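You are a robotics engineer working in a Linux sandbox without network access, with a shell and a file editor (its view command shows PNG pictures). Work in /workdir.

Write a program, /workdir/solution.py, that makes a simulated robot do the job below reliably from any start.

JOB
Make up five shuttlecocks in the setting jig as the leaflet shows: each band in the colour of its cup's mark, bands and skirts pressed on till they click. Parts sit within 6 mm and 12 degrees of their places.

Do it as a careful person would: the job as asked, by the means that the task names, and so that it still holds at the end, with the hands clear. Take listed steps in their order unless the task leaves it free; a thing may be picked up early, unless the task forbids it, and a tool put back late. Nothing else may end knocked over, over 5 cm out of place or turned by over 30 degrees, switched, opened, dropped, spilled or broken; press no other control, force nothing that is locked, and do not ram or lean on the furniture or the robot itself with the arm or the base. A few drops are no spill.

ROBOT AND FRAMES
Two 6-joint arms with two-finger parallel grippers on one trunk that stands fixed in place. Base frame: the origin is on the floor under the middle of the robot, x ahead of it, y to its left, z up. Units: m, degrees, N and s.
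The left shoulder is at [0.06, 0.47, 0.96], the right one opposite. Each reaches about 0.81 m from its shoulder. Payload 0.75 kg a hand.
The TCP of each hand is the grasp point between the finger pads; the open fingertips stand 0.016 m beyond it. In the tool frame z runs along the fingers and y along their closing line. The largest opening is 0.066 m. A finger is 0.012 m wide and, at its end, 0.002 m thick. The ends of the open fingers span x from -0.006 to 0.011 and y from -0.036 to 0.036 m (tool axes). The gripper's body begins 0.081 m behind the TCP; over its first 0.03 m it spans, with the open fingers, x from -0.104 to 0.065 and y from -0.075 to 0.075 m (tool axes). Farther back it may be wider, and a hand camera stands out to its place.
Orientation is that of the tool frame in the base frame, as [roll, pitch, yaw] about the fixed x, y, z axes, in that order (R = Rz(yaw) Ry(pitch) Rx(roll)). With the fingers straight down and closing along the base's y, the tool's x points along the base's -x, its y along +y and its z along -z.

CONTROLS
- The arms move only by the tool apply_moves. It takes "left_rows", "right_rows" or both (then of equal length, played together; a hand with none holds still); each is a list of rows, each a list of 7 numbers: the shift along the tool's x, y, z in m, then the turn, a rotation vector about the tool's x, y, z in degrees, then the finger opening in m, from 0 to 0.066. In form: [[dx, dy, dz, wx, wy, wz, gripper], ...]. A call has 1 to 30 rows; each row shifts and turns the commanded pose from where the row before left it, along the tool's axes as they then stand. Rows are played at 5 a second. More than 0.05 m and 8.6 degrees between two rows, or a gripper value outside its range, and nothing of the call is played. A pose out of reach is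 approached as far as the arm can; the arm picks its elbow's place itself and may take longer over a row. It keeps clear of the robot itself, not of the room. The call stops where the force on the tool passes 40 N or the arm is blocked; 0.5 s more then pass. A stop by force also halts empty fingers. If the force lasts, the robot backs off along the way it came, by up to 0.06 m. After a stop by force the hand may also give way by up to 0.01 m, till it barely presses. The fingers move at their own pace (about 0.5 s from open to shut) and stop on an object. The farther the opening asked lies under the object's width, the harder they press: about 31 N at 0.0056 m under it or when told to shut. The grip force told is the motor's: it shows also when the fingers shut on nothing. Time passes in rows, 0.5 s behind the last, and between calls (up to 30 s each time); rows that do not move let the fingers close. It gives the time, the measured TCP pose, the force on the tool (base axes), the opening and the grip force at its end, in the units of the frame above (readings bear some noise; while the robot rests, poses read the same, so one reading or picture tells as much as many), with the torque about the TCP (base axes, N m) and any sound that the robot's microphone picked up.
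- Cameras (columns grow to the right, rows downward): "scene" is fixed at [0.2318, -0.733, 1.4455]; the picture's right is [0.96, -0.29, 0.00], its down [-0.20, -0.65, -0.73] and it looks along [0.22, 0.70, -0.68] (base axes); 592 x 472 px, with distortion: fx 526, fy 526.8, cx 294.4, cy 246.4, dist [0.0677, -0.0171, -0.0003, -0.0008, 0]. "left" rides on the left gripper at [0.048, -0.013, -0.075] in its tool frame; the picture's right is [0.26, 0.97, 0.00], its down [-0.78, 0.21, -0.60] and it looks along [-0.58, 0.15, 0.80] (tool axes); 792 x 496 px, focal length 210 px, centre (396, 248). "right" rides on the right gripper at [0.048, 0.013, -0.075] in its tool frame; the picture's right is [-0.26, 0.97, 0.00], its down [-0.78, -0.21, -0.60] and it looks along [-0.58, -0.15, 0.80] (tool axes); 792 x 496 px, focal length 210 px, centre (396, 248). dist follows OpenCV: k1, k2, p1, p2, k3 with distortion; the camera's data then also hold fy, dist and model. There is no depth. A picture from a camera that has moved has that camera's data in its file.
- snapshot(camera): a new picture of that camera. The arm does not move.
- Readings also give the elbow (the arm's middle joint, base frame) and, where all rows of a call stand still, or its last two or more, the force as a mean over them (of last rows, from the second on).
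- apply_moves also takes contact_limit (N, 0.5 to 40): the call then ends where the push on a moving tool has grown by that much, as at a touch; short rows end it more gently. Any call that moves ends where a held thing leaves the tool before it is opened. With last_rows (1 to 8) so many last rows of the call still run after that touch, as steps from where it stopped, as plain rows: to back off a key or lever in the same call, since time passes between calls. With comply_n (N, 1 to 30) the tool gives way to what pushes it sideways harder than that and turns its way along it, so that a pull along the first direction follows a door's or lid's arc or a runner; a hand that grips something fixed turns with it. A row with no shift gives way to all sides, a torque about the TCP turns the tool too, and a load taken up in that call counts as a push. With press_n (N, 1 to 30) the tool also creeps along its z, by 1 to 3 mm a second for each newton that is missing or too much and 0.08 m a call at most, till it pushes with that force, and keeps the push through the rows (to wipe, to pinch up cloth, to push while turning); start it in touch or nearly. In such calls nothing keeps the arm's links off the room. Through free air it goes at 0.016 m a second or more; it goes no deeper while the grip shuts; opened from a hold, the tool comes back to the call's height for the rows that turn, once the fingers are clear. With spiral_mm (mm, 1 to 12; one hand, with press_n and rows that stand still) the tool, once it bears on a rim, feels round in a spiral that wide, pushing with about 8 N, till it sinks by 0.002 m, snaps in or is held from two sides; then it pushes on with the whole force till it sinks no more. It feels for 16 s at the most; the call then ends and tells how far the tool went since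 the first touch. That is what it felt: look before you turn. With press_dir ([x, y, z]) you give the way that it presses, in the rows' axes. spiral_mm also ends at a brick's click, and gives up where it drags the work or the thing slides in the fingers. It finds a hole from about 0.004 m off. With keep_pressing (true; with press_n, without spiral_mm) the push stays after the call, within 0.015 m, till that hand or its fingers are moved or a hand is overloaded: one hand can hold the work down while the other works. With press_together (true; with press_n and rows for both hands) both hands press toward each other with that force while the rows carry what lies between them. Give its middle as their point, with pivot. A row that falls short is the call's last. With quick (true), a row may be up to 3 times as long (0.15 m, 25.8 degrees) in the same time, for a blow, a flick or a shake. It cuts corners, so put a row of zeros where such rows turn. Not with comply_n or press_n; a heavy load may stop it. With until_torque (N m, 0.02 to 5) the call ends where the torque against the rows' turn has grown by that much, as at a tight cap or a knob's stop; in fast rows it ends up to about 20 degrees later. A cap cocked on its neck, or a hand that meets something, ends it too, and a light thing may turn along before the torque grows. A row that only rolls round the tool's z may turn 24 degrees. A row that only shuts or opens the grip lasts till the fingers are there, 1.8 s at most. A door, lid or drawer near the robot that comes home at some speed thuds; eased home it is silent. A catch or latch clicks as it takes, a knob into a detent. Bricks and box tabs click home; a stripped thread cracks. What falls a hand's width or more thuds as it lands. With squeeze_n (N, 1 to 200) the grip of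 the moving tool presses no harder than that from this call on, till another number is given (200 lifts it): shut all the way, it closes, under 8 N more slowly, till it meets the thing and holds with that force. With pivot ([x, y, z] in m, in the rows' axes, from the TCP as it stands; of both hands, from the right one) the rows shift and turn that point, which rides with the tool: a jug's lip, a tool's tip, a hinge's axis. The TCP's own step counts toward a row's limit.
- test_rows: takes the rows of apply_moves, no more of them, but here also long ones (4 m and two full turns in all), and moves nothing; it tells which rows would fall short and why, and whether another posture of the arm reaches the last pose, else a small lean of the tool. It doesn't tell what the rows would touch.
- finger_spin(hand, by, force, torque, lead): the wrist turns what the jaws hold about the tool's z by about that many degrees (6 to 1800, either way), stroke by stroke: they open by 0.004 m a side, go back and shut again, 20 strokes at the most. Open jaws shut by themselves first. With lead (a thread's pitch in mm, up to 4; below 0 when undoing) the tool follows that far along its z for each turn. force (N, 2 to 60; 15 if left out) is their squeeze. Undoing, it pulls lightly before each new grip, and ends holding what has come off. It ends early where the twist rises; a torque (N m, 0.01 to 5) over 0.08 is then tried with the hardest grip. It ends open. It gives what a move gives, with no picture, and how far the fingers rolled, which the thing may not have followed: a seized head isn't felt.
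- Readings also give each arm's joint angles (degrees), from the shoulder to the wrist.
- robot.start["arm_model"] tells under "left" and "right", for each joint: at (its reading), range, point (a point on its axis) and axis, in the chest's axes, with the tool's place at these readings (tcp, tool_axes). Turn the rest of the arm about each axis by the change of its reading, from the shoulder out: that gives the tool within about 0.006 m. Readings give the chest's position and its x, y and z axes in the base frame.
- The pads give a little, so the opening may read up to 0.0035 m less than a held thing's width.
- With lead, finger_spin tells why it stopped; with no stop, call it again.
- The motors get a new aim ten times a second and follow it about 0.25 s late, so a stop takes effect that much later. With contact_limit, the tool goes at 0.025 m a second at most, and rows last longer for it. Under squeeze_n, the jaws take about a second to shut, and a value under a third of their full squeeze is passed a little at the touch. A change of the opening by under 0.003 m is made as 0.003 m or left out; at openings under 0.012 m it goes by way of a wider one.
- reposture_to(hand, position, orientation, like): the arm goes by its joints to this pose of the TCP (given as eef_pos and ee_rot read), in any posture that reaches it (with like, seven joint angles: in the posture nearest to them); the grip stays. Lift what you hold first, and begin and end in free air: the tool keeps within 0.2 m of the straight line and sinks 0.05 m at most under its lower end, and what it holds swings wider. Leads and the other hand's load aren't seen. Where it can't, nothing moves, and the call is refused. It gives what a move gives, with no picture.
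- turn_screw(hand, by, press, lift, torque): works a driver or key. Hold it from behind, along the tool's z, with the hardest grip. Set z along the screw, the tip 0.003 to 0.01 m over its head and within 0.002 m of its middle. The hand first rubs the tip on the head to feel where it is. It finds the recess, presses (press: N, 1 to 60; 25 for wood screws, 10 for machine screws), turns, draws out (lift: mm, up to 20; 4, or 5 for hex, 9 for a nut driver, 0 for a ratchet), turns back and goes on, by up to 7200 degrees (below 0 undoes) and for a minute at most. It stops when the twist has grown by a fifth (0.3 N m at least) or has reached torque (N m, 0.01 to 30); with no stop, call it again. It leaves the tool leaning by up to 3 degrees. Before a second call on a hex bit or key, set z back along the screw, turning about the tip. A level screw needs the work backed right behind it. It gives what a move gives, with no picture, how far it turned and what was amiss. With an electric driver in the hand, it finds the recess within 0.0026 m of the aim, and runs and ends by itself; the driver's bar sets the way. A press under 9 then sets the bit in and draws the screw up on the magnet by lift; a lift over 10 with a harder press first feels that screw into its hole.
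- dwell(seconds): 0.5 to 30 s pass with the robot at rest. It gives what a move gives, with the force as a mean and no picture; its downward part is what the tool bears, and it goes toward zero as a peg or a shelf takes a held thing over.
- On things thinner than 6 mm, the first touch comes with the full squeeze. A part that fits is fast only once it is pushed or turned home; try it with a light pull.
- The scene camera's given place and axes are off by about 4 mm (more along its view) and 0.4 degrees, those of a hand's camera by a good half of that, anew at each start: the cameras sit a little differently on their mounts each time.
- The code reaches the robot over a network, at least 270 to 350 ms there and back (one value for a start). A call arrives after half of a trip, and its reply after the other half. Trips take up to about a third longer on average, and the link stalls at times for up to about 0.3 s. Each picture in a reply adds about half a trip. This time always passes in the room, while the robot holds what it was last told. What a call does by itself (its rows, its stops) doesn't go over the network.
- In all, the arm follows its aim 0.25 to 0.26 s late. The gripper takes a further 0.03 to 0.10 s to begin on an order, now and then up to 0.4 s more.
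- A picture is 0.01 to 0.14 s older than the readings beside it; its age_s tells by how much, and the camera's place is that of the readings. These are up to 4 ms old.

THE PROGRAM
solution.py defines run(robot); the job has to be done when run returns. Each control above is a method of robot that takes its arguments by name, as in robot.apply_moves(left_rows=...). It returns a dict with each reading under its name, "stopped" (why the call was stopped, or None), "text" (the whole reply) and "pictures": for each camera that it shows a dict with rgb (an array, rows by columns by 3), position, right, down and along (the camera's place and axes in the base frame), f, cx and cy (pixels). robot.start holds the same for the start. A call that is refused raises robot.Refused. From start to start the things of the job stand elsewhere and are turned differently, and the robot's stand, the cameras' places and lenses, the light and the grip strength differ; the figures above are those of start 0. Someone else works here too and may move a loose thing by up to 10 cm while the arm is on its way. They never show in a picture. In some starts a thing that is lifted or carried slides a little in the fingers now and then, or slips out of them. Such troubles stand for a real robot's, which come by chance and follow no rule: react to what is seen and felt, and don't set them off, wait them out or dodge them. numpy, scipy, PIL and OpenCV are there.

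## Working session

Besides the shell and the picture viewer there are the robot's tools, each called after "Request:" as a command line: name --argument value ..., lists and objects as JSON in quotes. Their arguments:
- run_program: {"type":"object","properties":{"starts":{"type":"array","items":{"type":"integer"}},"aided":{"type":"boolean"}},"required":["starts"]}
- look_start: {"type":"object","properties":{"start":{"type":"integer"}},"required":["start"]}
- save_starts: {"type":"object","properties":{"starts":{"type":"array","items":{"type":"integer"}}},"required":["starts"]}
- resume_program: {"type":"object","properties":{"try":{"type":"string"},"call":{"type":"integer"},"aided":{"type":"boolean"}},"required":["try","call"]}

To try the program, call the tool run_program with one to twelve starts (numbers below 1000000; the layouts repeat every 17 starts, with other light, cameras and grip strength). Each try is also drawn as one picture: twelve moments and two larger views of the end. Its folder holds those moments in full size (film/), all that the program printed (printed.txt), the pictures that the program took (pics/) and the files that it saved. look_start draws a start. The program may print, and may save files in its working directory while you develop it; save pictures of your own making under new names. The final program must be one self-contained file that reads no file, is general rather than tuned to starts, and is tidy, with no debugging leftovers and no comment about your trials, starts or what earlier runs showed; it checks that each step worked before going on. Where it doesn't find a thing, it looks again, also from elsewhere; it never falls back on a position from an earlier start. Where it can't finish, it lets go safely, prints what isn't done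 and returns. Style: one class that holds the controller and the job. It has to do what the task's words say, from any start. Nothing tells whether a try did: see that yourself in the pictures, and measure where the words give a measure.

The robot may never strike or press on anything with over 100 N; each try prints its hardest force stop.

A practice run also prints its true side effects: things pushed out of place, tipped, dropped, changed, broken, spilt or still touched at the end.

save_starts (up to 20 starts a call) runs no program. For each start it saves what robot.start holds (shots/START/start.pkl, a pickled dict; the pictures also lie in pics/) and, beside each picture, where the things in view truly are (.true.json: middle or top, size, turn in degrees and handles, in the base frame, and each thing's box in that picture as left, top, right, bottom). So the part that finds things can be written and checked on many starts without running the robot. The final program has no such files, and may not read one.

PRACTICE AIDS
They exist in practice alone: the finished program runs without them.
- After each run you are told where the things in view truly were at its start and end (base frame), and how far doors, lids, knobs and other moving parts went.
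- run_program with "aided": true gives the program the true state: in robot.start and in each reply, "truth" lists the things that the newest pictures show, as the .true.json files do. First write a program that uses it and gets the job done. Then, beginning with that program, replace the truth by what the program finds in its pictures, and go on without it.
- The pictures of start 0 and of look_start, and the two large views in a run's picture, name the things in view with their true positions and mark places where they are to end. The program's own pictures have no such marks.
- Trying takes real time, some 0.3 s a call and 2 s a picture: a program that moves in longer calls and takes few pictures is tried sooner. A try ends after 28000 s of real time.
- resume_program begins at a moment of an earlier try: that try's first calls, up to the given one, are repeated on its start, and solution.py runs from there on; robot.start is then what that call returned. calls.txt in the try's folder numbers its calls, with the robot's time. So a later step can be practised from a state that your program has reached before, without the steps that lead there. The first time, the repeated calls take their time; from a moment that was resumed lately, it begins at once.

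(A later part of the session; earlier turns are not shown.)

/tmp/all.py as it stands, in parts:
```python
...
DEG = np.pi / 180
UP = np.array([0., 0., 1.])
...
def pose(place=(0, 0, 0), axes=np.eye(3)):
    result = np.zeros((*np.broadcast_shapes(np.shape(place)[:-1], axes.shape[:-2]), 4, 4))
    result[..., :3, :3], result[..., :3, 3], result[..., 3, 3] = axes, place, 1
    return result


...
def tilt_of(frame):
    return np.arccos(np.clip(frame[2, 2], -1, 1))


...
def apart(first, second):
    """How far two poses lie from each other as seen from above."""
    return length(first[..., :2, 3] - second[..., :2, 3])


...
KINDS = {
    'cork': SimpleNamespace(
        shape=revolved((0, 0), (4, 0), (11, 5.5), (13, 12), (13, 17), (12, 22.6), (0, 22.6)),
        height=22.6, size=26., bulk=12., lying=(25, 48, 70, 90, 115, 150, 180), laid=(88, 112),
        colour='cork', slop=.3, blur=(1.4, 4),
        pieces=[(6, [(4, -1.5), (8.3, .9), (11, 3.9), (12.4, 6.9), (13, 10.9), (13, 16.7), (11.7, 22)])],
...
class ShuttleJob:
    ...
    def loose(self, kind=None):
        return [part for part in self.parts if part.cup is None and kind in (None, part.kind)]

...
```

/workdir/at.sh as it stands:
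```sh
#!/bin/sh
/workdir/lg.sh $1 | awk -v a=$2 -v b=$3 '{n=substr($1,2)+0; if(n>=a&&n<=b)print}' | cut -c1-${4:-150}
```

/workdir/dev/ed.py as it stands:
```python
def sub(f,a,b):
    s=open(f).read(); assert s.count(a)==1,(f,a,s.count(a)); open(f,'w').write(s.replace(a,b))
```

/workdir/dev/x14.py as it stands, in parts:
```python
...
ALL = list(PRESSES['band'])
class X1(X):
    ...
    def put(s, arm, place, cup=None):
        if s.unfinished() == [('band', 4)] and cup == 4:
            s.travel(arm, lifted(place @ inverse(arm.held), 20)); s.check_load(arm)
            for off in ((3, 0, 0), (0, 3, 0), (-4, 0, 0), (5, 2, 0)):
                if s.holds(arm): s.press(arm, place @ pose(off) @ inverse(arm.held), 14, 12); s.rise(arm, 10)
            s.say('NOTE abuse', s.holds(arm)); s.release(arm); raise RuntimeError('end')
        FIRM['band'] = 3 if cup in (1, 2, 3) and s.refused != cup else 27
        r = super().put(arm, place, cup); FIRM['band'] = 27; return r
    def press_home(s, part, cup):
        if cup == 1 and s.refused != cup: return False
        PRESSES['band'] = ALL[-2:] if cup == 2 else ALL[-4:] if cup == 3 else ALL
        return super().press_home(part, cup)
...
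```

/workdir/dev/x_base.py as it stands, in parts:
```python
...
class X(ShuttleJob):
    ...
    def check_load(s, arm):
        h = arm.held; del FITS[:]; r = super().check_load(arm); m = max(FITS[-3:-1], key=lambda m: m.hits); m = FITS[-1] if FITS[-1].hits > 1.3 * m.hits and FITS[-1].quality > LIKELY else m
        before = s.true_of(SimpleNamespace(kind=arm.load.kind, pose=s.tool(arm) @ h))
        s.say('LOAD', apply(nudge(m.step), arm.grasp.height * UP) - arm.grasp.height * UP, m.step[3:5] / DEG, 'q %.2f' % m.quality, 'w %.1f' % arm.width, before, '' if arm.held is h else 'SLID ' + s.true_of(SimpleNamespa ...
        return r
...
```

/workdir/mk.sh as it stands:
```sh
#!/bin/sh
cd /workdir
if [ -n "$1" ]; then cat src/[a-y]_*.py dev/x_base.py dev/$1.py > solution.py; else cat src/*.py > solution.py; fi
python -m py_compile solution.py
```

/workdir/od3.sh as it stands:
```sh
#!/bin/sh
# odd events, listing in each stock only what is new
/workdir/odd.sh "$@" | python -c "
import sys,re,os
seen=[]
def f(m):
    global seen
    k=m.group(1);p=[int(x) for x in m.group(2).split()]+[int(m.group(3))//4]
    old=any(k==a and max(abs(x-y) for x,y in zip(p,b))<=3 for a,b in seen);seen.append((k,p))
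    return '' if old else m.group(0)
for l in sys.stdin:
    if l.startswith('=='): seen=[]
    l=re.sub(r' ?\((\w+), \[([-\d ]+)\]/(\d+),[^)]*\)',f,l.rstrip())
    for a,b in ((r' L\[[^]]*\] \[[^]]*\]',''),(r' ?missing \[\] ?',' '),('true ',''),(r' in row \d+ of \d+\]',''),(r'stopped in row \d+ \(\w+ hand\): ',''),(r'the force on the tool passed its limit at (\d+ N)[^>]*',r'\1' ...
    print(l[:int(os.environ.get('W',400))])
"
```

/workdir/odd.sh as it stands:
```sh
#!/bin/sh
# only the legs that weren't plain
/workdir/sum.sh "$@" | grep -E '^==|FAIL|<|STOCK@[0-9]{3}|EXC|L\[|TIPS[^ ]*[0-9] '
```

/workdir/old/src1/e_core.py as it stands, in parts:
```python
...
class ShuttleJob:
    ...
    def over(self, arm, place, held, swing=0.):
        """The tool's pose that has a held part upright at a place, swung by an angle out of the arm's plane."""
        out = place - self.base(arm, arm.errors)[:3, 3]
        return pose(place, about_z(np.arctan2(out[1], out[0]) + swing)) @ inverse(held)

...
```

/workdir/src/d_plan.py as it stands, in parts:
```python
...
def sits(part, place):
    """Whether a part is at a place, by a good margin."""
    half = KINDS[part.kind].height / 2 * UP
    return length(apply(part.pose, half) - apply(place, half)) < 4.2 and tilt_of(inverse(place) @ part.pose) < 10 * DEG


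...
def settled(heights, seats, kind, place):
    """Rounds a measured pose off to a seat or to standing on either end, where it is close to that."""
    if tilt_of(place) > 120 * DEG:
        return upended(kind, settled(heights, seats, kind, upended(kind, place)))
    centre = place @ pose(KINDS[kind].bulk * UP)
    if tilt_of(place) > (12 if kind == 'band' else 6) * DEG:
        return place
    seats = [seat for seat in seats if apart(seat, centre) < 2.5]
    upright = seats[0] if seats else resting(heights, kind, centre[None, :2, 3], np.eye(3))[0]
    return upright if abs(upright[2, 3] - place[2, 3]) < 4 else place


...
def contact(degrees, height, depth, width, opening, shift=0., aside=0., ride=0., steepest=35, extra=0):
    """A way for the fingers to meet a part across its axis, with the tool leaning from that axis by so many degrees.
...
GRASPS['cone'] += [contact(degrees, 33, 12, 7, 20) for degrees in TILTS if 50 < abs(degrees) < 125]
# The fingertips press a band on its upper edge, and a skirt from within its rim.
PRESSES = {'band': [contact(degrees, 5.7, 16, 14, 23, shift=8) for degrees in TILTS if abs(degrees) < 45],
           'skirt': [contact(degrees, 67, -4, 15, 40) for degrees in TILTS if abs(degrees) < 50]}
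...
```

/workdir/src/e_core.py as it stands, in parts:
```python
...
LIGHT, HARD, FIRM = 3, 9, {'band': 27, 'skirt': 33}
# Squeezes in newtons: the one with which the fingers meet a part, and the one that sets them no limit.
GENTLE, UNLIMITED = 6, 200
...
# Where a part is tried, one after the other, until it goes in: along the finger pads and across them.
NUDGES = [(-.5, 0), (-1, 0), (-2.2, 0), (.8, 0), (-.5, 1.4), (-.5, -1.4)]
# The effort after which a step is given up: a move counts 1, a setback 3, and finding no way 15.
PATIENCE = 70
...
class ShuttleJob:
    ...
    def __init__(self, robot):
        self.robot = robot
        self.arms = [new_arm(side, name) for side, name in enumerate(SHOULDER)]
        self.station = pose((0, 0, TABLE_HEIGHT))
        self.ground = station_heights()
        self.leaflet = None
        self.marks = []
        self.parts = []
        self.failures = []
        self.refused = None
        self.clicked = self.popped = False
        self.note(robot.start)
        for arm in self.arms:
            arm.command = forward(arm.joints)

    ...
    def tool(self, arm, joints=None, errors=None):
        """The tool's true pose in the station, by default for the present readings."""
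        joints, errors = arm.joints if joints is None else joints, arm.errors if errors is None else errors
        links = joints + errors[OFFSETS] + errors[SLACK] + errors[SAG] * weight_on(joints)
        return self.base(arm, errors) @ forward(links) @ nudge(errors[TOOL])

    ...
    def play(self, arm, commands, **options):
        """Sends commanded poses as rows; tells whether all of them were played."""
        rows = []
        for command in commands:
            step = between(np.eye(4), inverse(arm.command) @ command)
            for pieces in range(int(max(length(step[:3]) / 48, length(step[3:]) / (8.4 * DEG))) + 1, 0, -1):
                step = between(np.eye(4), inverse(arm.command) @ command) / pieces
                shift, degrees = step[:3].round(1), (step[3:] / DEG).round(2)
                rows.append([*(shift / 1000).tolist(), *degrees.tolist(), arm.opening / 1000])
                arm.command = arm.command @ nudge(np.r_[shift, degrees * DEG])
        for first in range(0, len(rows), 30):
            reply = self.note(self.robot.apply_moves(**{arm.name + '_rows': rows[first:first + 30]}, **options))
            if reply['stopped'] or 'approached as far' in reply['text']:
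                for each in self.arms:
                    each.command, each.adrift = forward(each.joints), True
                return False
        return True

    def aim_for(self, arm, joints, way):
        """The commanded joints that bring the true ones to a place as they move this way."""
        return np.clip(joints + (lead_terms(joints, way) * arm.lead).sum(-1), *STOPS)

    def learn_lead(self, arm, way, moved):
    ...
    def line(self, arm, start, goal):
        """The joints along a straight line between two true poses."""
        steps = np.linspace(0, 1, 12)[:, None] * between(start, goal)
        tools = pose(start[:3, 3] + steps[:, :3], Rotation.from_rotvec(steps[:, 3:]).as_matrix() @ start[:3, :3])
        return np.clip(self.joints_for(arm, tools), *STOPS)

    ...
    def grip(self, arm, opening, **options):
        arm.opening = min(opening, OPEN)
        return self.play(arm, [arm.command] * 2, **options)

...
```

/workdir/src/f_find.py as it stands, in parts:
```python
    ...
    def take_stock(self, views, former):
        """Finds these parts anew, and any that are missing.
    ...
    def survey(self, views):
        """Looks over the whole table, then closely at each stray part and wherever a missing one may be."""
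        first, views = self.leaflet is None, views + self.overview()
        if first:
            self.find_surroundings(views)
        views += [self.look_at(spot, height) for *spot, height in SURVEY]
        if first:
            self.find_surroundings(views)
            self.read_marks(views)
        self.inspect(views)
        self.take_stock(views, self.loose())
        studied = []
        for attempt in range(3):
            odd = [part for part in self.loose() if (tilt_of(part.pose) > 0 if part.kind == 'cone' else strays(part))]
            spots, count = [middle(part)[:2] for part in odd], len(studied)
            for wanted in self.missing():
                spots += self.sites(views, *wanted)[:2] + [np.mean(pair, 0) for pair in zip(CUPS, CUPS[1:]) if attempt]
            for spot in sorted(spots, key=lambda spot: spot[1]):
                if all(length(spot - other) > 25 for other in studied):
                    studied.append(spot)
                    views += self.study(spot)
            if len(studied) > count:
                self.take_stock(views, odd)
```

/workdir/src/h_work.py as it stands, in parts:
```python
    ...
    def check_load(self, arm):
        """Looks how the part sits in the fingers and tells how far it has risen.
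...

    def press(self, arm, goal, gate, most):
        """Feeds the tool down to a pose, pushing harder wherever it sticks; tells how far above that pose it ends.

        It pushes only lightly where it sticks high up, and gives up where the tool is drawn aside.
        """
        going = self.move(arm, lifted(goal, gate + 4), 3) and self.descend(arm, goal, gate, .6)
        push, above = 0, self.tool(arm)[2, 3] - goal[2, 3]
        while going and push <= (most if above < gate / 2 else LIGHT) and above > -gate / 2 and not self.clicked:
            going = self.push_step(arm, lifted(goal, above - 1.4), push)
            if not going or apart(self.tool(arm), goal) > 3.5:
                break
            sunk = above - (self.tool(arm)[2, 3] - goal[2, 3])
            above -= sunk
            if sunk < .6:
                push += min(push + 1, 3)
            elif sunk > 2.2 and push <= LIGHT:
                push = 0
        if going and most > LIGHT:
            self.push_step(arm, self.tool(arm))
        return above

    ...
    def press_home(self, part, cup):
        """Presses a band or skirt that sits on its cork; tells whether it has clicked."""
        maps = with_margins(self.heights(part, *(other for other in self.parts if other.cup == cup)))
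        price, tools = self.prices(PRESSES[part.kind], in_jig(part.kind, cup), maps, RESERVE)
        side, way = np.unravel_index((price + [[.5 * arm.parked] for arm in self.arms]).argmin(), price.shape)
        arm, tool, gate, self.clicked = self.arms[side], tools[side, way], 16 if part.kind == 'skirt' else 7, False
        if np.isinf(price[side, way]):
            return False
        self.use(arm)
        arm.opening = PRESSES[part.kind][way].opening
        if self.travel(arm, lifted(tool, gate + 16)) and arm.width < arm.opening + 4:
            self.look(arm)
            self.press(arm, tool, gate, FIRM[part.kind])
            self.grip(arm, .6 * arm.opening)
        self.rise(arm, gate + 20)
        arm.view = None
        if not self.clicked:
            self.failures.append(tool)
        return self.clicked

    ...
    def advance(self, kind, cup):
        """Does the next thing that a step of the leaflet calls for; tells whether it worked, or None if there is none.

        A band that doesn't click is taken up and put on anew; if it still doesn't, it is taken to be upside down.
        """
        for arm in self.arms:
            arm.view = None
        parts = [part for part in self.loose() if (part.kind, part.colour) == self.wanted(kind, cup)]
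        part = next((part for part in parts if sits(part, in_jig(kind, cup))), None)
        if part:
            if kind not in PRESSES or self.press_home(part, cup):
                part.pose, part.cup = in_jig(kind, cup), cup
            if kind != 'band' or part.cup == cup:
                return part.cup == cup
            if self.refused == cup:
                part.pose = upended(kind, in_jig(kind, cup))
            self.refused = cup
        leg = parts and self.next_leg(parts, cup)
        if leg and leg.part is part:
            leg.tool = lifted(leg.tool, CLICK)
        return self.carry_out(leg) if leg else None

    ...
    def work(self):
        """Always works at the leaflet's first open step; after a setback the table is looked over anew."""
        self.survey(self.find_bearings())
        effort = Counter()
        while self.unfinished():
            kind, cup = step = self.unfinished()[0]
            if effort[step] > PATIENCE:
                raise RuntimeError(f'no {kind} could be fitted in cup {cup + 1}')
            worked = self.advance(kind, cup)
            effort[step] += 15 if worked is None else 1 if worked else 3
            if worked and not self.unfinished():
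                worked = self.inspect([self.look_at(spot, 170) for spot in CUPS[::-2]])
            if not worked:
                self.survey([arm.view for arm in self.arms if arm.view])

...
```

```bash
cd /workdir/dev; cat > /tmp/e.py <<'EOF'
from ed import sub
D,E,H,F='../src/d_plan.py','../src/e_core.py','../src/h_work.py','../src/f_find.py'
sub(E,"[(-.5, 0), (-1, 0), (-2.2, 0), (.8, 0), (-.5, 1.4), (-.5, -1.4)]","[(-.3, 0), (-.3, 0), (-1.7, 0), (1.1, 0), (-.3, 1.4), (-.3, -1.4)]")
sub(D,"""    centre = place @ pose(KINDS[kind].bulk * UP)
    if tilt_of(place) > (12 if kind == 'band' else 6) * DEG:
        return place
    seats = [seat for seat in seats if apart(seat, centre) < 2.5]
""","""    centre = place @ pose(KINDS[kind].bulk * UP)
    within, lean_on_seat, lean = (4, 20, 12) if kind == 'band' else (2.5, 6, 6)
    seats = [seat for seat in seats if apart(seat, centre) < within]
    if tilt_of(place) > (lean_on_seat if seats else lean) * DEG:
        return place
""")
sub(H,"def press(self, arm, goal, gate, most):","def press(self, arm, goal, gate, most, within=ASIDE):")
sub(H,"""        It pushes only lightly where it sticks high up, and gives up where the tool is drawn aside.
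""","""        It pushes only lightly where it sticks high up or hasn't landed within so many mm of the pose's upright line.
""")
sub(H,"""            if not going or apart(self.tool(arm), goal) > 3.5:""","""            if not going or apart(self.tool(arm), goal) > (within if LIGHT <= push < HARD else ASIDE):""")
sub(H,"""            self.press(arm, tool, gate, FIRM[part.kind])
""","""            for within in LANDINGS[part.kind]:
                if not (self.clicked or arm.adrift):
                    self.press(arm, tool, gate, FIRM[part.kind], within)
""")
sub(E,"""# Squeezes in newtons""","""# How far a pressing tool may be drawn aside, and how close the bare fingertips have to land in one try after the other.
ASIDE = 3.5
LANDINGS = {'band': (1, 1, 1.1, 1.3), 'skirt': (ASIDE,)}
# Squeezes in newtons""")
sub(E,"a move counts 1, a setback 3, and finding no way 15.","a move counts 1, a setback 3, a vain press 6 and finding no way 15.")
sub(H,"""            if kind != 'band' or part.cup == cup:
                return part.cup == cup
            if self.refused == cup:
""","""                return True
            self.effort[kind, cup] += 6
            if kind != 'band':
                return False
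            if self.refused == cup and part.colour in self.tumbled:
""")
sub(H,"""A band that doesn't click is taken up and put on anew; if it still doesn't, it is taken to be upside down.""","""A band that doesn't click is taken up and put on anew; one that has tumbled is then also turned over.""")
sub(H,"""        effort = Counter()
""","")
sub(H,"if effort[step]","if self.effort[step]")
sub(H,"            effort[step] +=","            self.effort[step] +=")
sub(E,"""        self.refused = None
""","""        self.effort = Counter()
        self.tumbled = set()
        self.refused = None
""")
sub(F,"""                self.take_stock(views, odd)
""","""                self.take_stock(views, odd)
        self.tumbled |= {part.colour for part in self.loose('band')
                         if not any(sits(part, seat) for seat in self.seats('band'))}
""")
sub('x_base.py',"'' if arm.held is h else 'SLID ' +","('' if np.allclose(arm.held[:3, :3], h[:3, :3]) else 'SLID ') +")
EOF
PYTHONPATH=. python /tmp/e.py; sed -n '/    def press_home/,/    def unfinished/p' ../src/h_work.py
```

```text
    def press_home(self, part, cup):
        """Presses a band or skirt that sits on its cork; tells whether it has clicked."""
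        maps = with_margins(self.heights(part, *(other for other in self.parts if other.cup == cup)))
        price, tools = self.prices(PRESSES[part.kind], in_jig(part.kind, cup), maps, RESERVE)
        side, way = np.unravel_index((price + [[.5 * arm.parked] for arm in self.arms]).argmin(), price.shape)
        arm, tool, gate, self.clicked = self.arms[side], tools[side, way], 16 if part.kind == 'skirt' else 7, False
        if np.isinf(price[side, way]):
            return False
        self.use(arm)
        arm.opening = PRESSES[part.kind][way].opening
        if self.travel(arm, lifted(tool, gate + 16)) and arm.width < arm.opening + 4:
            self.look(arm)
            for within in LANDINGS[part.kind]:
                if not (self.clicked or arm.adrift):
                    self.press(arm, tool, gate, FIRM[part.kind], within)
            self.grip(arm, .6 * arm.opening)
        self.rise(arm, gate + 20)
        arm.view = None
        if not self.clicked:
            self.failures.append(tool)
        return self.clicked

    # ------------------------------------------------------------ the job

    def carry_out(self, leg):
        """Does one leg and tells whether it worked; if not, what is still held goes back or to a free place."""
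        arm, part = leg.arm, leg.part
        picked = self.pick(arm, part, leg.grasp, leg.tool)
        if picked and leg.cup is None:
            self.refused = None
        if picked and self.put(arm, leg.place, leg.cup):
            return True
        if arm.load is None or self.holds(arm):
            self.failures.append(leg.place @ inverse(leg.grasp.held) if picked else leg.tool)
        self.let_go(arm)
        return False

    def advance(self, kind, cup):
        """Does the next thing that a step of the leaflet calls for; tells whether it worked, or None if there is none.

        A band that doesn't click is taken up and put on anew; one that has tumbled is then also turned over.
        """
        for arm in self.arms:
            arm.view = None
        parts = [part for part in self.loose() if (part.kind, part.colour) == self.wanted(kind, cup)]
        part = next((part for part in parts if sits(part, in_jig(kind, cup))), None)
        if part:
            if kind not in PRESSES or self.press_home(part, cup):
                part.pose, part.cup = in_jig(kind, cup), cup
                return True
            self.effort[kind, cup] += 6
            if kind != 'band':
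                return False
            if self.refused == cup and part.colour in self.tumbled:
                part.pose = upended(kind, in_jig(kind, cup))
            self.refused = cup
        leg = parts and self.next_leg(parts, cup)
        if leg and leg.part is part:
            leg.tool = lifted(leg.tool, CLICK)
        return self.carry_out(leg) if leg else None

    def unfinished(self):
```

```bash
cd /workdir/dev; cat > /tmp/e.py <<'EOF'
from ed import sub
D,E,H,F='../src/d_plan.py','../src/e_core.py','../src/h_work.py','../src/f_find.py'
sub(D,"contact(degrees, 5.7, 16, 14, 23, shift=8)","contact(degrees, 5.7, 16, 26, 23, shift=8)")
sub(D,"# The fingertips press a band on its upper edge, and a skirt from within its rim.","# The fingertips press a band on its upper edge, and a skirt from within its rim; they leave 9 mm wider than the width.")
sub(H,"self.grip(arm, .6 * arm.opening)","self.grip(arm, PRESSES[part.kind][way].width + 9)")
sub('x14.py',"s.check_load(arm)\n","s.check_load(arm); s.clicked = False\n")
sub('x14.py',"cup in (1, 2, 3) and","cup in (0, 1, 2, 3) and")
sub('x14.py',"        if cup == 1 and s.refused != cup: return False\n","")
sub('x14.py',"ALL[-2:] if cup == 2 else ALL[-4:] if cup == 3 else ALL","ALL[-4:] if cup == 2 else ALL")
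EOF
PYTHONPATH=. python /tmp/e.py; cd ..; ./mk.sh; awk 'length>120' solution.py; ./mk.sh x14
```

```text
(no output)
```

Request:
run_program --starts '[203,224,234,241,245,251]' --aided true

```text
start 203: the program ran to its end; ended at 1390 s after 537 calls; force stops 0; side effects: none; picture: runs/038_start203/film.png
truly, at the start (base frame, m): blank cork middle [0.437, 0.279, 0.763], turned -173.0 degrees; setting cone middle [0.583, -0.367, 0.775], turned -59.0 degrees; blank cork middle [0.435, 0.218, 0.757], turned -90.0 degrees; setting cone middle [0.489, -0.016, 0.775], turned 92.0 degrees; blank cork middle [0.435, 0.17, 0.757], turned -90.0 degrees; setting cone middle [0.665, -0.076, 0.775], turned -167.0 degrees; blank cork middle [0.435, 0.122, 0.757], turned -90.0 degrees; setting cone middle [0.688, -0.367, 0.775], turned -131.0 degrees; blank cork middle [0.435, 0.074, 0.757], turned -90.0 degrees; setting cone middle [0.587, -0.23, 0.775], turned -128.0 degrees; green speed band middle [0.435, -0.12, 0.759], turned 90.0 degrees; glued skirt middle [0.5, 0.358, 0.781], turned 90.0 degrees; blue speed band middle [0.435, -0.024, 0.759], turned 90.0 degrees; glued skirt middle [0.59, 0.358, 0.781], turned 90.0 degrees; red speed band middle [0.435, -0.216, 0.759], turned 90.0 degrees; glued skirt middle [0.455, 0.442, 0.781], turned 90.0 degrees
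truly, at the end (base frame, m): blank cork middle [0.565, 0.238, 0.759], turned -173.0 degrees; setting cone middle [0.583, -0.367, 0.775], turned -59.0 degrees; blank cork middle [0.565, 0.154, 0.76], turned -88.0 degrees; setting cone middle [0.489, -0.016, 0.775], turned 92.0 degrees; blank cork middle [0.565, -0.098, 0.76], turned -126.0 degrees; setting cone middle [0.665, -0.076, 0.775], turned -167.0 degrees; blank cork middle [0.565, -0.014, 0.76], turned -167.0 degrees; setting cone middle [0.688, -0.367, 0.775], turned -131.0 degrees; blank cork middle [0.565, 0.07, 0.76], turned -73.0 degrees; setting cone middle [0.587, -0.23, 0.775], turned -128.0 degrees; green speed band middle [0.577, -0.084, 0.761], turned 94.0 degrees; glued skirt middle [0.5, 0.358, 0.781], turned 90.0 degrees; blue speed band middle [0.565, 0.154, 0.768], turned 102.0 degrees; glued skirt middle [0.59, 0.358, 0.781], turned 90.0 degrees; red speed band middle [0.565, 0.07, 0.768], turned -6.0 degrees; glued skirt middle [0.455, 0.442, 0.781], turned 90.0 degrees
Not done: the band of cup 5.
RuntimeError('end')
calls 537 clock 1390.2 cpu 70 real 1806 MB 359

start 224: the program ran to its end; ended at 1479 s after 590 calls; force stops 0; side effects: none; picture: runs/038_start224/film.png
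truly, at the start (base frame, m): blank cork middle [0.435, 0.266, 0.757], turned -90.0 degrees; setting cone middle [0.669, 0.177, 0.775], turned 62.0 degrees; blank cork middle [0.435, 0.218, 0.757], turned -90.0 degrees; setting cone middle [0.377, -0.277, 0.775], turned 101.0 degrees; blank cork middle [0.435, 0.17, 0.757], turned -90.0 degrees; setting cone middle [0.663, -0.051, 0.775], turned 115.0 degrees; blank cork middle [0.435, 0.122, 0.757], turned -90.0 degrees; setting cone middle [0.692, -0.275, 0.775], turned 158.0 degrees; blank cork middle [0.435, 0.074, 0.757], turned -90.0 degrees; setting cone middle [0.45, -0.323, 0.775], turned -146.0 degrees; green speed band middle [0.435, -0.12, 0.759], turned 90.0 degrees; glued skirt middle [0.5, 0.358, 0.781], turned 90.0 degrees; blue speed band middle [0.435, -0.024, 0.759], turned 90.0 degrees; glued skirt middle [0.59, 0.358, 0.781], turned 90.0 degrees; red speed band middle [0.435, -0.216, 0.759], turned 90.0 degrees; glued skirt middle [0.455, 0.442, 0.781], turned 90.0 degrees
truly, at the end (base frame, m): blank cork middle [0.565, 0.238, 0.759], turned -78.0 degrees; setting cone middle [0.669, 0.177, 0.775], turned 62.0 degrees; blank cork middle [0.565, 0.154, 0.76], turned -106.0 degrees; setting cone middle [0.377, -0.277, 0.775], turned 101.0 degrees; blank cork middle [0.565, -0.098, 0.76], turned -129.0 degrees; setting cone middle [0.663, -0.051, 0.775], turned 115.0 degrees; blank cork middle [0.565, -0.014, 0.76], turned -101.0 degrees; setting cone middle [0.692, -0.275, 0.775], turned 158.0 degrees; blank cork middle [0.565, 0.07, 0.76], turned -77.0 degrees; setting cone middle [0.45, -0.323, 0.775], turned -146.0 degrees; green speed band middle [0.578, -0.079, 0.762], turned 143.0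 degrees; glued skirt middle [0.5, 0.358, 0.781], turned 90.0 degrees; blue speed band middle [0.565, 0.154, 0.768], turned 114.0 degrees; glued skirt middle [0.59, 0.358, 0.781], turned 90.0 degrees; red speed band middle [0.565, 0.07, 0.768], turned 111.0 degrees; glued skirt middle [0.455, 0.442, 0.781], turned 90.0 degrees
Not done: the band of cup 5.
RuntimeError('end')
calls 590 clock 1478.7 cpu 60 real 1896 MB 356

start 234: the program ran to its end; ended at 1767 s after 681 calls; force stops 0; side effects: none; picture: runs/038_start234/film.png
truly, at the start (base frame, m): blank cork middle [0.434, 0.279, 0.763], turned 32.0 degrees; setting cone middle [0.675, -0.302, 0.775], turned 64.0 degrees; blank cork middle [0.435, 0.218, 0.757], turned -90.0 degrees; setting cone middle [0.68, -0.107, 0.775], turned -76.0 degrees; blank cork middle [0.435, 0.17, 0.757], turned -90.0 degrees; setting cone middle [0.563, -0.18, 0.775], turned -37.0 degrees; blank cork middle [0.435, 0.122, 0.757], turned -90.0 degrees; setting cone middle [0.505, -0.069, 0.775], turned -140.0 degrees; blank cork middle [0.435, 0.074, 0.757], turned -90.0 degrees; setting cone middle [0.553, -0.309, 0.775], turned -8.0 degrees; green speed band middle [0.435, -0.12, 0.759], turned 90.0 degrees; glued skirt middle [0.5, 0.358, 0.781], turned 90.0 degrees; blue speed band middle [0.435, -0.024, 0.759], turned 90.0 degrees; glued skirt middle [0.59, 0.358, 0.781], turned 90.0 degrees; red speed band middle [0.435, -0.216, 0.759], turned 90.0 degrees; glued skirt middle [0.455, 0.442, 0.781], turned 90.0 degrees
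truly, at the end (base frame, m): blank cork middle [0.565, 0.238, 0.76], turned 30.0 degrees; setting cone middle [0.675, -0.302, 0.775], turned 64.0 degrees; blank cork middle [0.565, 0.154, 0.76], turned -88.0 degrees; setting cone middle [0.68, -0.107, 0.775], turned -76.0 degrees; blank cork middle [0.565, -0.098, 0.76], turned -114.0 degrees; setting cone middle [0.563, -0.18, 0.775], turned -37.0 degrees; blank cork middle [0.565, -0.014, 0.76], turned -155.0 degrees; setting cone middle [0.505, -0.069, 0.775], turned -140.0 degrees; blank cork middle [0.565, 0.07, 0.76], turned -74.0 degrees; setting cone middle [0.553, -0.309, 0.775], turned -8.0 degrees; green speed band middle [0.566, -0.076, 0.761], turned 68.0 degrees; glued skirt middle [0.5, 0.358, 0.781], turned 90.0 degrees; blue speed band middle [0.565, 0.154, 0.768], turned 108.0 degrees; glued skirt middle [0.59, 0.358, 0.781], turned 90.0 degrees; red speed band middle [0.565, 0.07, 0.768], turned 68.0 degrees; glued skirt middle [0.455, 0.442, 0.781], turned 90.0 degrees
Not done: the band of cup 5.
RuntimeError('end')
calls 681 clock 1767.1 cpu 70 real 2336 MB 359

start 241: the program ran to its end; ended at 1264 s after 529 calls; force stops 0; side effects: none; picture: runs/038_start241/film.png
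truly, at the start (base frame, m): blank cork middle [0.435, 0.266, 0.757], turned -90.0 degrees; setting cone middle [0.669, 0.176, 0.775], turned 62.0 degrees; blank cork middle [0.435, 0.218, 0.757], turned -90.0 degrees; setting cone middle [0.377, -0.277, 0.775], turned 101.0 degrees; blank cork middle [0.435, 0.17, 0.757], turned -90.0 degrees; setting cone middle [0.663, -0.051, 0.775], turned 115.0 degrees; blank cork middle [0.435, 0.122, 0.757], turned -90.0 degrees; setting cone middle [0.692, -0.276, 0.775], turned 158.0 degrees; blank cork middle [0.435, 0.074, 0.757], turned -90.0 degrees; setting cone middle [0.45, -0.324, 0.775], turned -146.0 degrees; green speed band middle [0.435, -0.12, 0.759], turned 90.0 degrees; glued skirt middle [0.5, 0.358, 0.781], turned 90.0 degrees; blue speed band middle [0.435, -0.024, 0.759], turned 90.0 degrees; glued skirt middle [0.59, 0.358, 0.781], turned 90.0 degrees; red speed band middle [0.435, -0.216, 0.759], turned 90.0 degrees; glued skirt middle [0.455, 0.442, 0.781], turned 90.0 degrees
truly, at the end (base frame, m): blank cork middle [0.565, 0.238, 0.76], turned -79.0 degrees; setting cone middle [0.669, 0.176, 0.775], turned 62.0 degrees; blank cork middle [0.565, 0.154, 0.76], turned -90.0 degrees; setting cone middle [0.377, -0.277, 0.775], turned 101.0 degrees; blank cork middle [0.565, -0.098, 0.76], turned -129.0 degrees; setting cone middle [0.663, -0.051, 0.775], turned 115.0 degrees; blank cork middle [0.565, -0.014, 0.76], turned -97.0 degrees; setting cone middle [0.692, -0.276, 0.775], turned 158.0 degrees; blank cork middle [0.565, 0.07, 0.76], turned -73.0 degrees; setting cone middle [0.45, -0.324, 0.775], turned -146.0 degrees; green speed band middle [0.579, -0.058, 0.751], turned -115.0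 degrees; glued skirt middle [0.5, 0.358, 0.781], turned 90.0 degrees; blue speed band middle [0.565, 0.154, 0.768], turned 116.0 degrees; glued skirt middle [0.59, 0.358, 0.781], turned 90.0 degrees; red speed band middle [0.565, 0.07, 0.768], turned 115.0 degrees; glued skirt middle [0.455, 0.442, 0.781], turned 90.0 degrees
Not done: the band of cup 5.
RuntimeError('end')
calls 529 clock 1264.0 cpu 59 real 1654 MB 354

start 245: the program ran to its end; ended at 1412 s after 557 calls; force stops 0; side effects: none; picture: runs/038_start245/film.png
truly, at the start (base frame, m): blank cork middle [0.435, 0.266, 0.757], turned -90.0 degrees; setting cone middle [0.376, 0.033, 0.775], turned -13.0 degrees; blank cork middle [0.435, 0.218, 0.757], turned -90.0 degrees; setting cone middle [0.598, -0.274, 0.775], turned -154.0 degrees; blank cork middle [0.435, 0.17, 0.757], turned -90.0 degrees; setting cone middle [0.695, -0.171, 0.775], turned -97.0 degrees; blank cork middle [0.435, 0.122, 0.757], turned -90.0 degrees; setting cone middle [0.606, -0.173, 0.775], turned -11.0 degrees; blank cork middle [0.435, 0.075, 0.759], turned -177.0 degrees; setting cone middle [0.51, -0.152, 0.775], turned 100.0 degrees; green speed band middle [0.435, -0.12, 0.759], turned 90.0 degrees; glued skirt middle [0.5, 0.358, 0.781], turned 90.0 degrees; blue speed band middle [0.435, -0.024, 0.759], turned 90.0 degrees; glued skirt middle [0.59, 0.358, 0.781], turned 90.0 degrees; red speed band middle [0.435, -0.216, 0.759], turned 90.0 degrees; glued skirt middle [0.455, 0.442, 0.781], turned 90.0 degrees
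truly, at the end (base frame, m): blank cork middle [0.565, 0.238, 0.76], turned -91.0 degrees; setting cone middle [0.376, 0.033, 0.775], turned -13.0 degrees; blank cork middle [0.565, 0.154, 0.76], turned -87.0 degrees; setting cone middle [0.598, -0.274, 0.775], turned -154.0 degrees; blank cork middle [0.565, -0.098, 0.76], turned -120.0 degrees; setting cone middle [0.695, -0.171, 0.775], turned -97.0 degrees; blank cork middle [0.565, 0.07, 0.759], turned -90.0 degrees; setting cone middle [0.606, -0.173, 0.775], turned -11.0 degrees; blank cork middle [0.565, -0.014, 0.76], turned 89.0 degrees; setting cone middle [0.51, -0.152, 0.775], turned 100.0 degrees; green speed band middle [0.6, -0.047, 0.751], turned -158.0 degrees; glued skirt middle [0.5, 0.358, 0.781], turned 90.0 degrees; blue speed band middle [0.565, 0.154, 0.768], turned 114.0 degrees; glued skirt middle [0.59, 0.358, 0.781], turned 90.0 degrees; red speed band middle [0.565, 0.07, 0.768], turned 100.0 degrees; glued skirt middle [0.455, 0.442, 0.781], turned 90.0 degrees
Not done: the band of cup 5.
RuntimeError('end')
calls 557 clock 1412.1 cpu 70 real 1825 MB 357

start 251: the program ran to its end; ended at 1456 s after 585 calls; force stops 0; side effects: none; picture: runs/038_start251/film.png
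truly, at the start (base frame, m): blank cork middle [0.434, 0.279, 0.763], turned 32.0 degrees; setting cone middle [0.675, -0.302, 0.775], turned 64.0 degrees; blank cork middle [0.435, 0.218, 0.757], turned -90.0 degrees; setting cone middle [0.68, -0.107, 0.775], turned -76.0 degrees; blank cork middle [0.435, 0.17, 0.757], turned -90.0 degrees; setting cone middle [0.563, -0.18, 0.775], turned -37.0 degrees; blank cork middle [0.435, 0.122, 0.757], turned -90.0 degrees; setting cone middle [0.505, -0.069, 0.775], turned -140.0 degrees; blank cork middle [0.435, 0.074, 0.757], turned -90.0 degrees; setting cone middle [0.553, -0.309, 0.775], turned -8.0 degrees; green speed band middle [0.435, -0.12, 0.759], turned 90.0 degrees; glued skirt middle [0.5, 0.358, 0.781], turned 90.0 degrees; blue speed band middle [0.435, -0.024, 0.759], turned 90.0 degrees; glued skirt middle [0.59, 0.358, 0.781], turned 90.0 degrees; red speed band middle [0.435, -0.216, 0.759], turned 90.0 degrees; glued skirt middle [0.455, 0.442, 0.781], turned 90.0 degrees
truly, at the end (base frame, m): blank cork middle [0.565, 0.238, 0.76], turned 31.0 degrees; setting cone middle [0.675, -0.302, 0.775], turned 64.0 degrees; blank cork middle [0.565, 0.154, 0.76], turned -87.0 degrees; setting cone middle [0.68, -0.107, 0.775], turned -76.0 degrees; blank cork middle [0.565, -0.098, 0.76], turned -115.0 degrees; setting cone middle [0.563, -0.18, 0.775], turned -37.0 degrees; blank cork middle [0.565, -0.014, 0.76], turned -155.0 degrees; setting cone middle [0.505, -0.069, 0.775], turned -140.0 degrees; blank cork middle [0.565, 0.07, 0.76], turned -77.0 degrees; setting cone middle [0.553, -0.309, 0.775], turned -8.0 degrees; green speed band middle [0.591, -0.054, 0.751], turned -176.0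 degrees; glued skirt middle [0.5, 0.358, 0.781], turned 90.0 degrees; blue speed band middle [0.565, 0.154, 0.768], turned 112.0 degrees; glued skirt middle [0.59, 0.358, 0.781], turned 90.0 degrees; red speed band middle [0.565, 0.07, 0.768], turned 77.0 degrees; glued skirt middle [0.455, 0.442, 0.781], turned 90.0 degrees
Not done: the band of cup 5.
RuntimeError('end')
calls 585 clock 1456.1 cpu 72 real 1861 MB 359
```

```bash
cd /workdir; R=$(ls runs | grep ^038); W=200 ./od3.sh $R | grep -v '^$' | head -50; for r in $R; do echo ${r#038_start} $(grep 'HOME\|left the tool\|PRESS TIPS' runs/$r/log.txt | sed 's/^\[[0-9]*\]//; s/TEXT.*left the tool.*/LEFT/; s/true.*//; s/HOME\(.*\)/\1;/; s/PRESS TIPS.*above \(.*\) push \(.*\) click.*/\1\/\2/' | tr -s ' \n' ' '); done
```

```text
== 038_start203
281 L band blue [0 -74 16] g21 >1 P1.4/3 ok TIPS1.3/3 TIPS-0.6/12! L16 ok T[0 0 0.1]/0
465 R band green [0 -170 16] g21 q0.7 T[0.7 1. -1.6]/0 P7.9/3 P7.8/3 P7.7/3 P7.5/3 <abuse True> EXC
== 038_start224
231 L band green [0 -122 16] g27 >0 P0.9/3 ok TIPS0.9/3 TIPS-0.8/9! L9 ok
378 L band red [55 -75 0] g27 >2 P0.6/3 ok TIPS6.8/3 TIPS0.5/6 TIPS0.2/3 TIPS-0.9/6! L33 ok T[0 0 0.1]/0
456 R band blue [0 -218 16] g33 >3 P1.4/3 ok TIPS1.2/3 TIPS-0.5/12! R33 ok T[0 0 0.1]/0
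523 R band green [0 -170 16] g15 q0.6 T[0.6 0.5 -1.7]/1 P7.7/3 P7.6/3 P8.0/3 P7.7/3 <abuse True> EXC
== 038_start234
275 L band blue [0 -74 16] g15 >1 P1.1/3 ok TIPS4.9/3 TIPS-1.2/9! L15 ok T[0 0 0.1]/0
359 L band red [57 -50 0] g21 >2 q0.6 T[1.8 -0.5 0.5]/0 P5.8/3 q0.7 T[0.4 -0.3 0.]/1 P0.7/3 ok TIPS6.5/3 TIPS1.0/3 TIPS-1.8/18! L34 ok T[0. 0. 0.1]/0
445 R band blue [0 -218 16] g33 >3 q0.2 P0.5/3 ok TIPS-3.7/27 TIPS-1.4/6 TIPS-3.3/27 TIPS-3.3/27 L41 FAILED
611 R band green [0 -170 16] g21 q0.7 T[0.8 0.8 -2.6]/0 P8.1/3 P8.1/3 P8.0/3 P8.2/3 <abuse True> EXC
== 038_start241
221 L band green [0 -122 16] g27 >0 P0.9/3 ok TIPS4.2/3 TIPS-1.2/15! L8 ok
408 R band blue [0 -218 16] g33 >3 P1.1/3 ok TIPS1.1/3 TIPS-0.8/9! R33 ok
463 R band green [0 -170 16] g15 q0.7 T[1.3 1.1 -1.4]/1 P7.8/3 P7.4/3 P8.9/3 P7.2/3 <abuse True> EXC
== 038_start245
354 L band red [57 -75 0] g27 >2 P1.2/3 ok TIPS1.3/3 TIPS0.9/3 TIPS1.3/3 TIPS-0.2/12! L34 ok T[0 0 0.1]/0
480 R band green [0 -170 16] g21 q0.7 T[0.2 0.8 -2.5]/0 P5.0/12 P7.9/3 P7.5/3 P7.8/3 <abuse True> EXC
== 038_start251
210 R cork [0 24 6] g27 >4 q0.8 T[0.5 -0.1 1.4]/6 P-0.1/3 ok T[0. 0. 0.3]/5
372 L band red [57 -49 0] g27 >2 P0.7/3 ok TIPS0.9/3 TIPS7.9/3 TIPS-1.0/12! L33 ok T[0 0 0.1]/2
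511 R band green [0 -170 16] g21 q0.6 T[0.5 1.6 -2.]/0 P7.7/3 P7.6/3 P7.7/3 P7.8/3 <abuse True> EXC
203 -0.9/9 L8 ok ; 1.3/3 -0.6/12 L16 ok ; -1.3/15 L33 ok ; -1.4/15 L40 ok ;
224 0.9/3 -0.8/9 L9 ok ; -0.5/12 L15 ok ; 6.8/3 0.5/6 0.2/3 -0.9/6 L33 ok ; 1.2/3 -0.5/12 R33 ok ;
234 -1.5/15 L8 ok ; 4.9/3 -1.2/9 L15 ok ; 6.5/3 1.0/3 -1.8/18 L34 ok ; -3.7/27 -1.4/6 -3.3/27 -3.3/27 L41 FAILED ;
241 4.2/3 -1.2/15 L8 ok ; -0.4/12 L15 ok ; -0.7/12 L33 ok ; 1.1/3 -0.8/9 R33 ok ;
245 -0.7/12 L8 ok ; -0.3/12 L15 ok ; 1.3/3 0.9/3 1.3/3 -0.2/12 L34 ok ; -0.9/15 R34 ok ;
251 -0.8/9 L8 ok ; -0.9/9 L15 ok ; 0.9/3 7.9/3 -1.0/12 L33 ok ; -1.7/15 L40 ok ;
```

```bash
cd /workdir; ./at.sh 036_start234 478 484 150 | grep LOAD;  ./at.sh 038_start234 445 470 150 | grep 'LOAD\|PUT'; sed -n '/^def covered/,/^def [a-z]*(/p;/^def fit/,/^def like/p' src/c_vision.py; cat dev/h1.py | head -30
```

```text
[481] LOAD [-0.7 3. -13.9] [6.2 -12.5] q 0.3 w 25.4 SLID 
[456] PUT 3 [130. -64. 25.]/0 q [45. 72. 40. -15. 40. -142.]
[459] LOAD [-0.8 0.1 -1.1] [0.1 -0.1] q 0.2 w 25.7 
def covered(view, clouds):
    """A view in which nothing is looked for within the hulls of these sets of points."""
    mask = np.zeros_like(view.clear)
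    for points in clouds:
        points = apply(inverse(view.pose), points)
        if points[:, 2].max() > 5:
            fill_hull(mask, project(view, points[points[:, 2] > 5]))
    return SimpleNamespace(**{**vars(view), 'clear': view.clear & ~cv2.dilate(mask, np.ones((5, 5), np.uint8))})


def cells(view, pixels):
def fit(sights, doubt, outline):
    """Finds the nudge that lays an outline onto pictures, and the doubt that is left about it.

    Each sight is a view together with the pose that the outline's frame is believed to have in its camera. Of the
    outline's points that the views ought to have shown, hits were found; quality is their share.
    """
    step, weight = rough_fit(sights, doubt, outline), inverse(doubt)
    for reach in (5, 3, 2, 2):
        table = []
        for view, frame in sights:
            edges = outline(view, frame @ nudge(step))
            if len(edges.pixels) >= 5:
                offset, found = find_edges(view, edges, reach)
                rows = np.c_[np.einsum('ni,nij->nj', edges.normal, edges.motion), offset] / edges.sigma[:, None]
                expected = np.maximum(found | (edges.depth > 3), .3 * (edges.inside == edges.outside))
                table.append(np.c_[rows, found, visible(view, edges.pixels) * expected])
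        if not table:
            return SimpleNamespace(step=np.zeros(6), doubt=doubt, hits=0, shown=0, quality=0.)
        table, change = np.concatenate(table), np.zeros(6)
        rows, (offset, found, shown) = table[:, :6], table[:, 6:].T
        for width in (reach, reach, 1.5, 1., .8, .8):
            trust = found / (1 + ((offset - rows @ change) / width) ** 2)
            known = rows.T @ (rows * trust[:, None]) + weight
            change = np.linalg.solve(known, rows.T @ (trust * offset) - weight @ step)
        step = step + change
    hits, shown = int(found @ (abs(offset - rows @ change) < 1.5)), shown.sum()
    return SimpleNamespace(step=step, doubt=inverse(known), hits=hits, shown=int(shown), quality=hits / (shown + 5))


def likeness(views, outline, places):
from lib import *
ims=[]
for a in sys.argv[1:]:
    run,ns=a.split(':');L=looks(run)
    for n in ns.split(','):
        l=next(l for l in L if l['n']>=int(n) and l.get('load'));v=getview(l);T=l['pose']@inverse(l['camera'])@l['held']
        ims.append(overlay(v,T,l['load']['kind'],l['load']['colour'],400,'%s %d'%(run[-3:],l['n'])))
mont(ims,'/workdir/pics/a.png',3)
```

```bash
cd /workdir && cat mk.sh && wc -l src/*.py && ls runs | tail -15
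```

```text
#!/bin/sh
cd /workdir
if [ -n "$1" ]; then cat src/[a-y]_*.py dev/x_base.py dev/$1.py > solution.py; else cat src/*.py > solution.py; fi
python -m py_compile solution.py
  132 src/a_geom.py
  146 src/b_model.py
  329 src/c_vision.py
  176 src/d_plan.py
  303 src/e_core.py
  263 src/f_find.py
  117 src/g_route.py
  232 src/h_work.py
   10 src/z_run.py
 1708 total
036_start228
036_start234
036_start237
037_start203
037_start211
037_start224
037_start228
037_start234
037_start237
038_start203
038_start224
038_start234
038_start241
038_start245
038_start251
```

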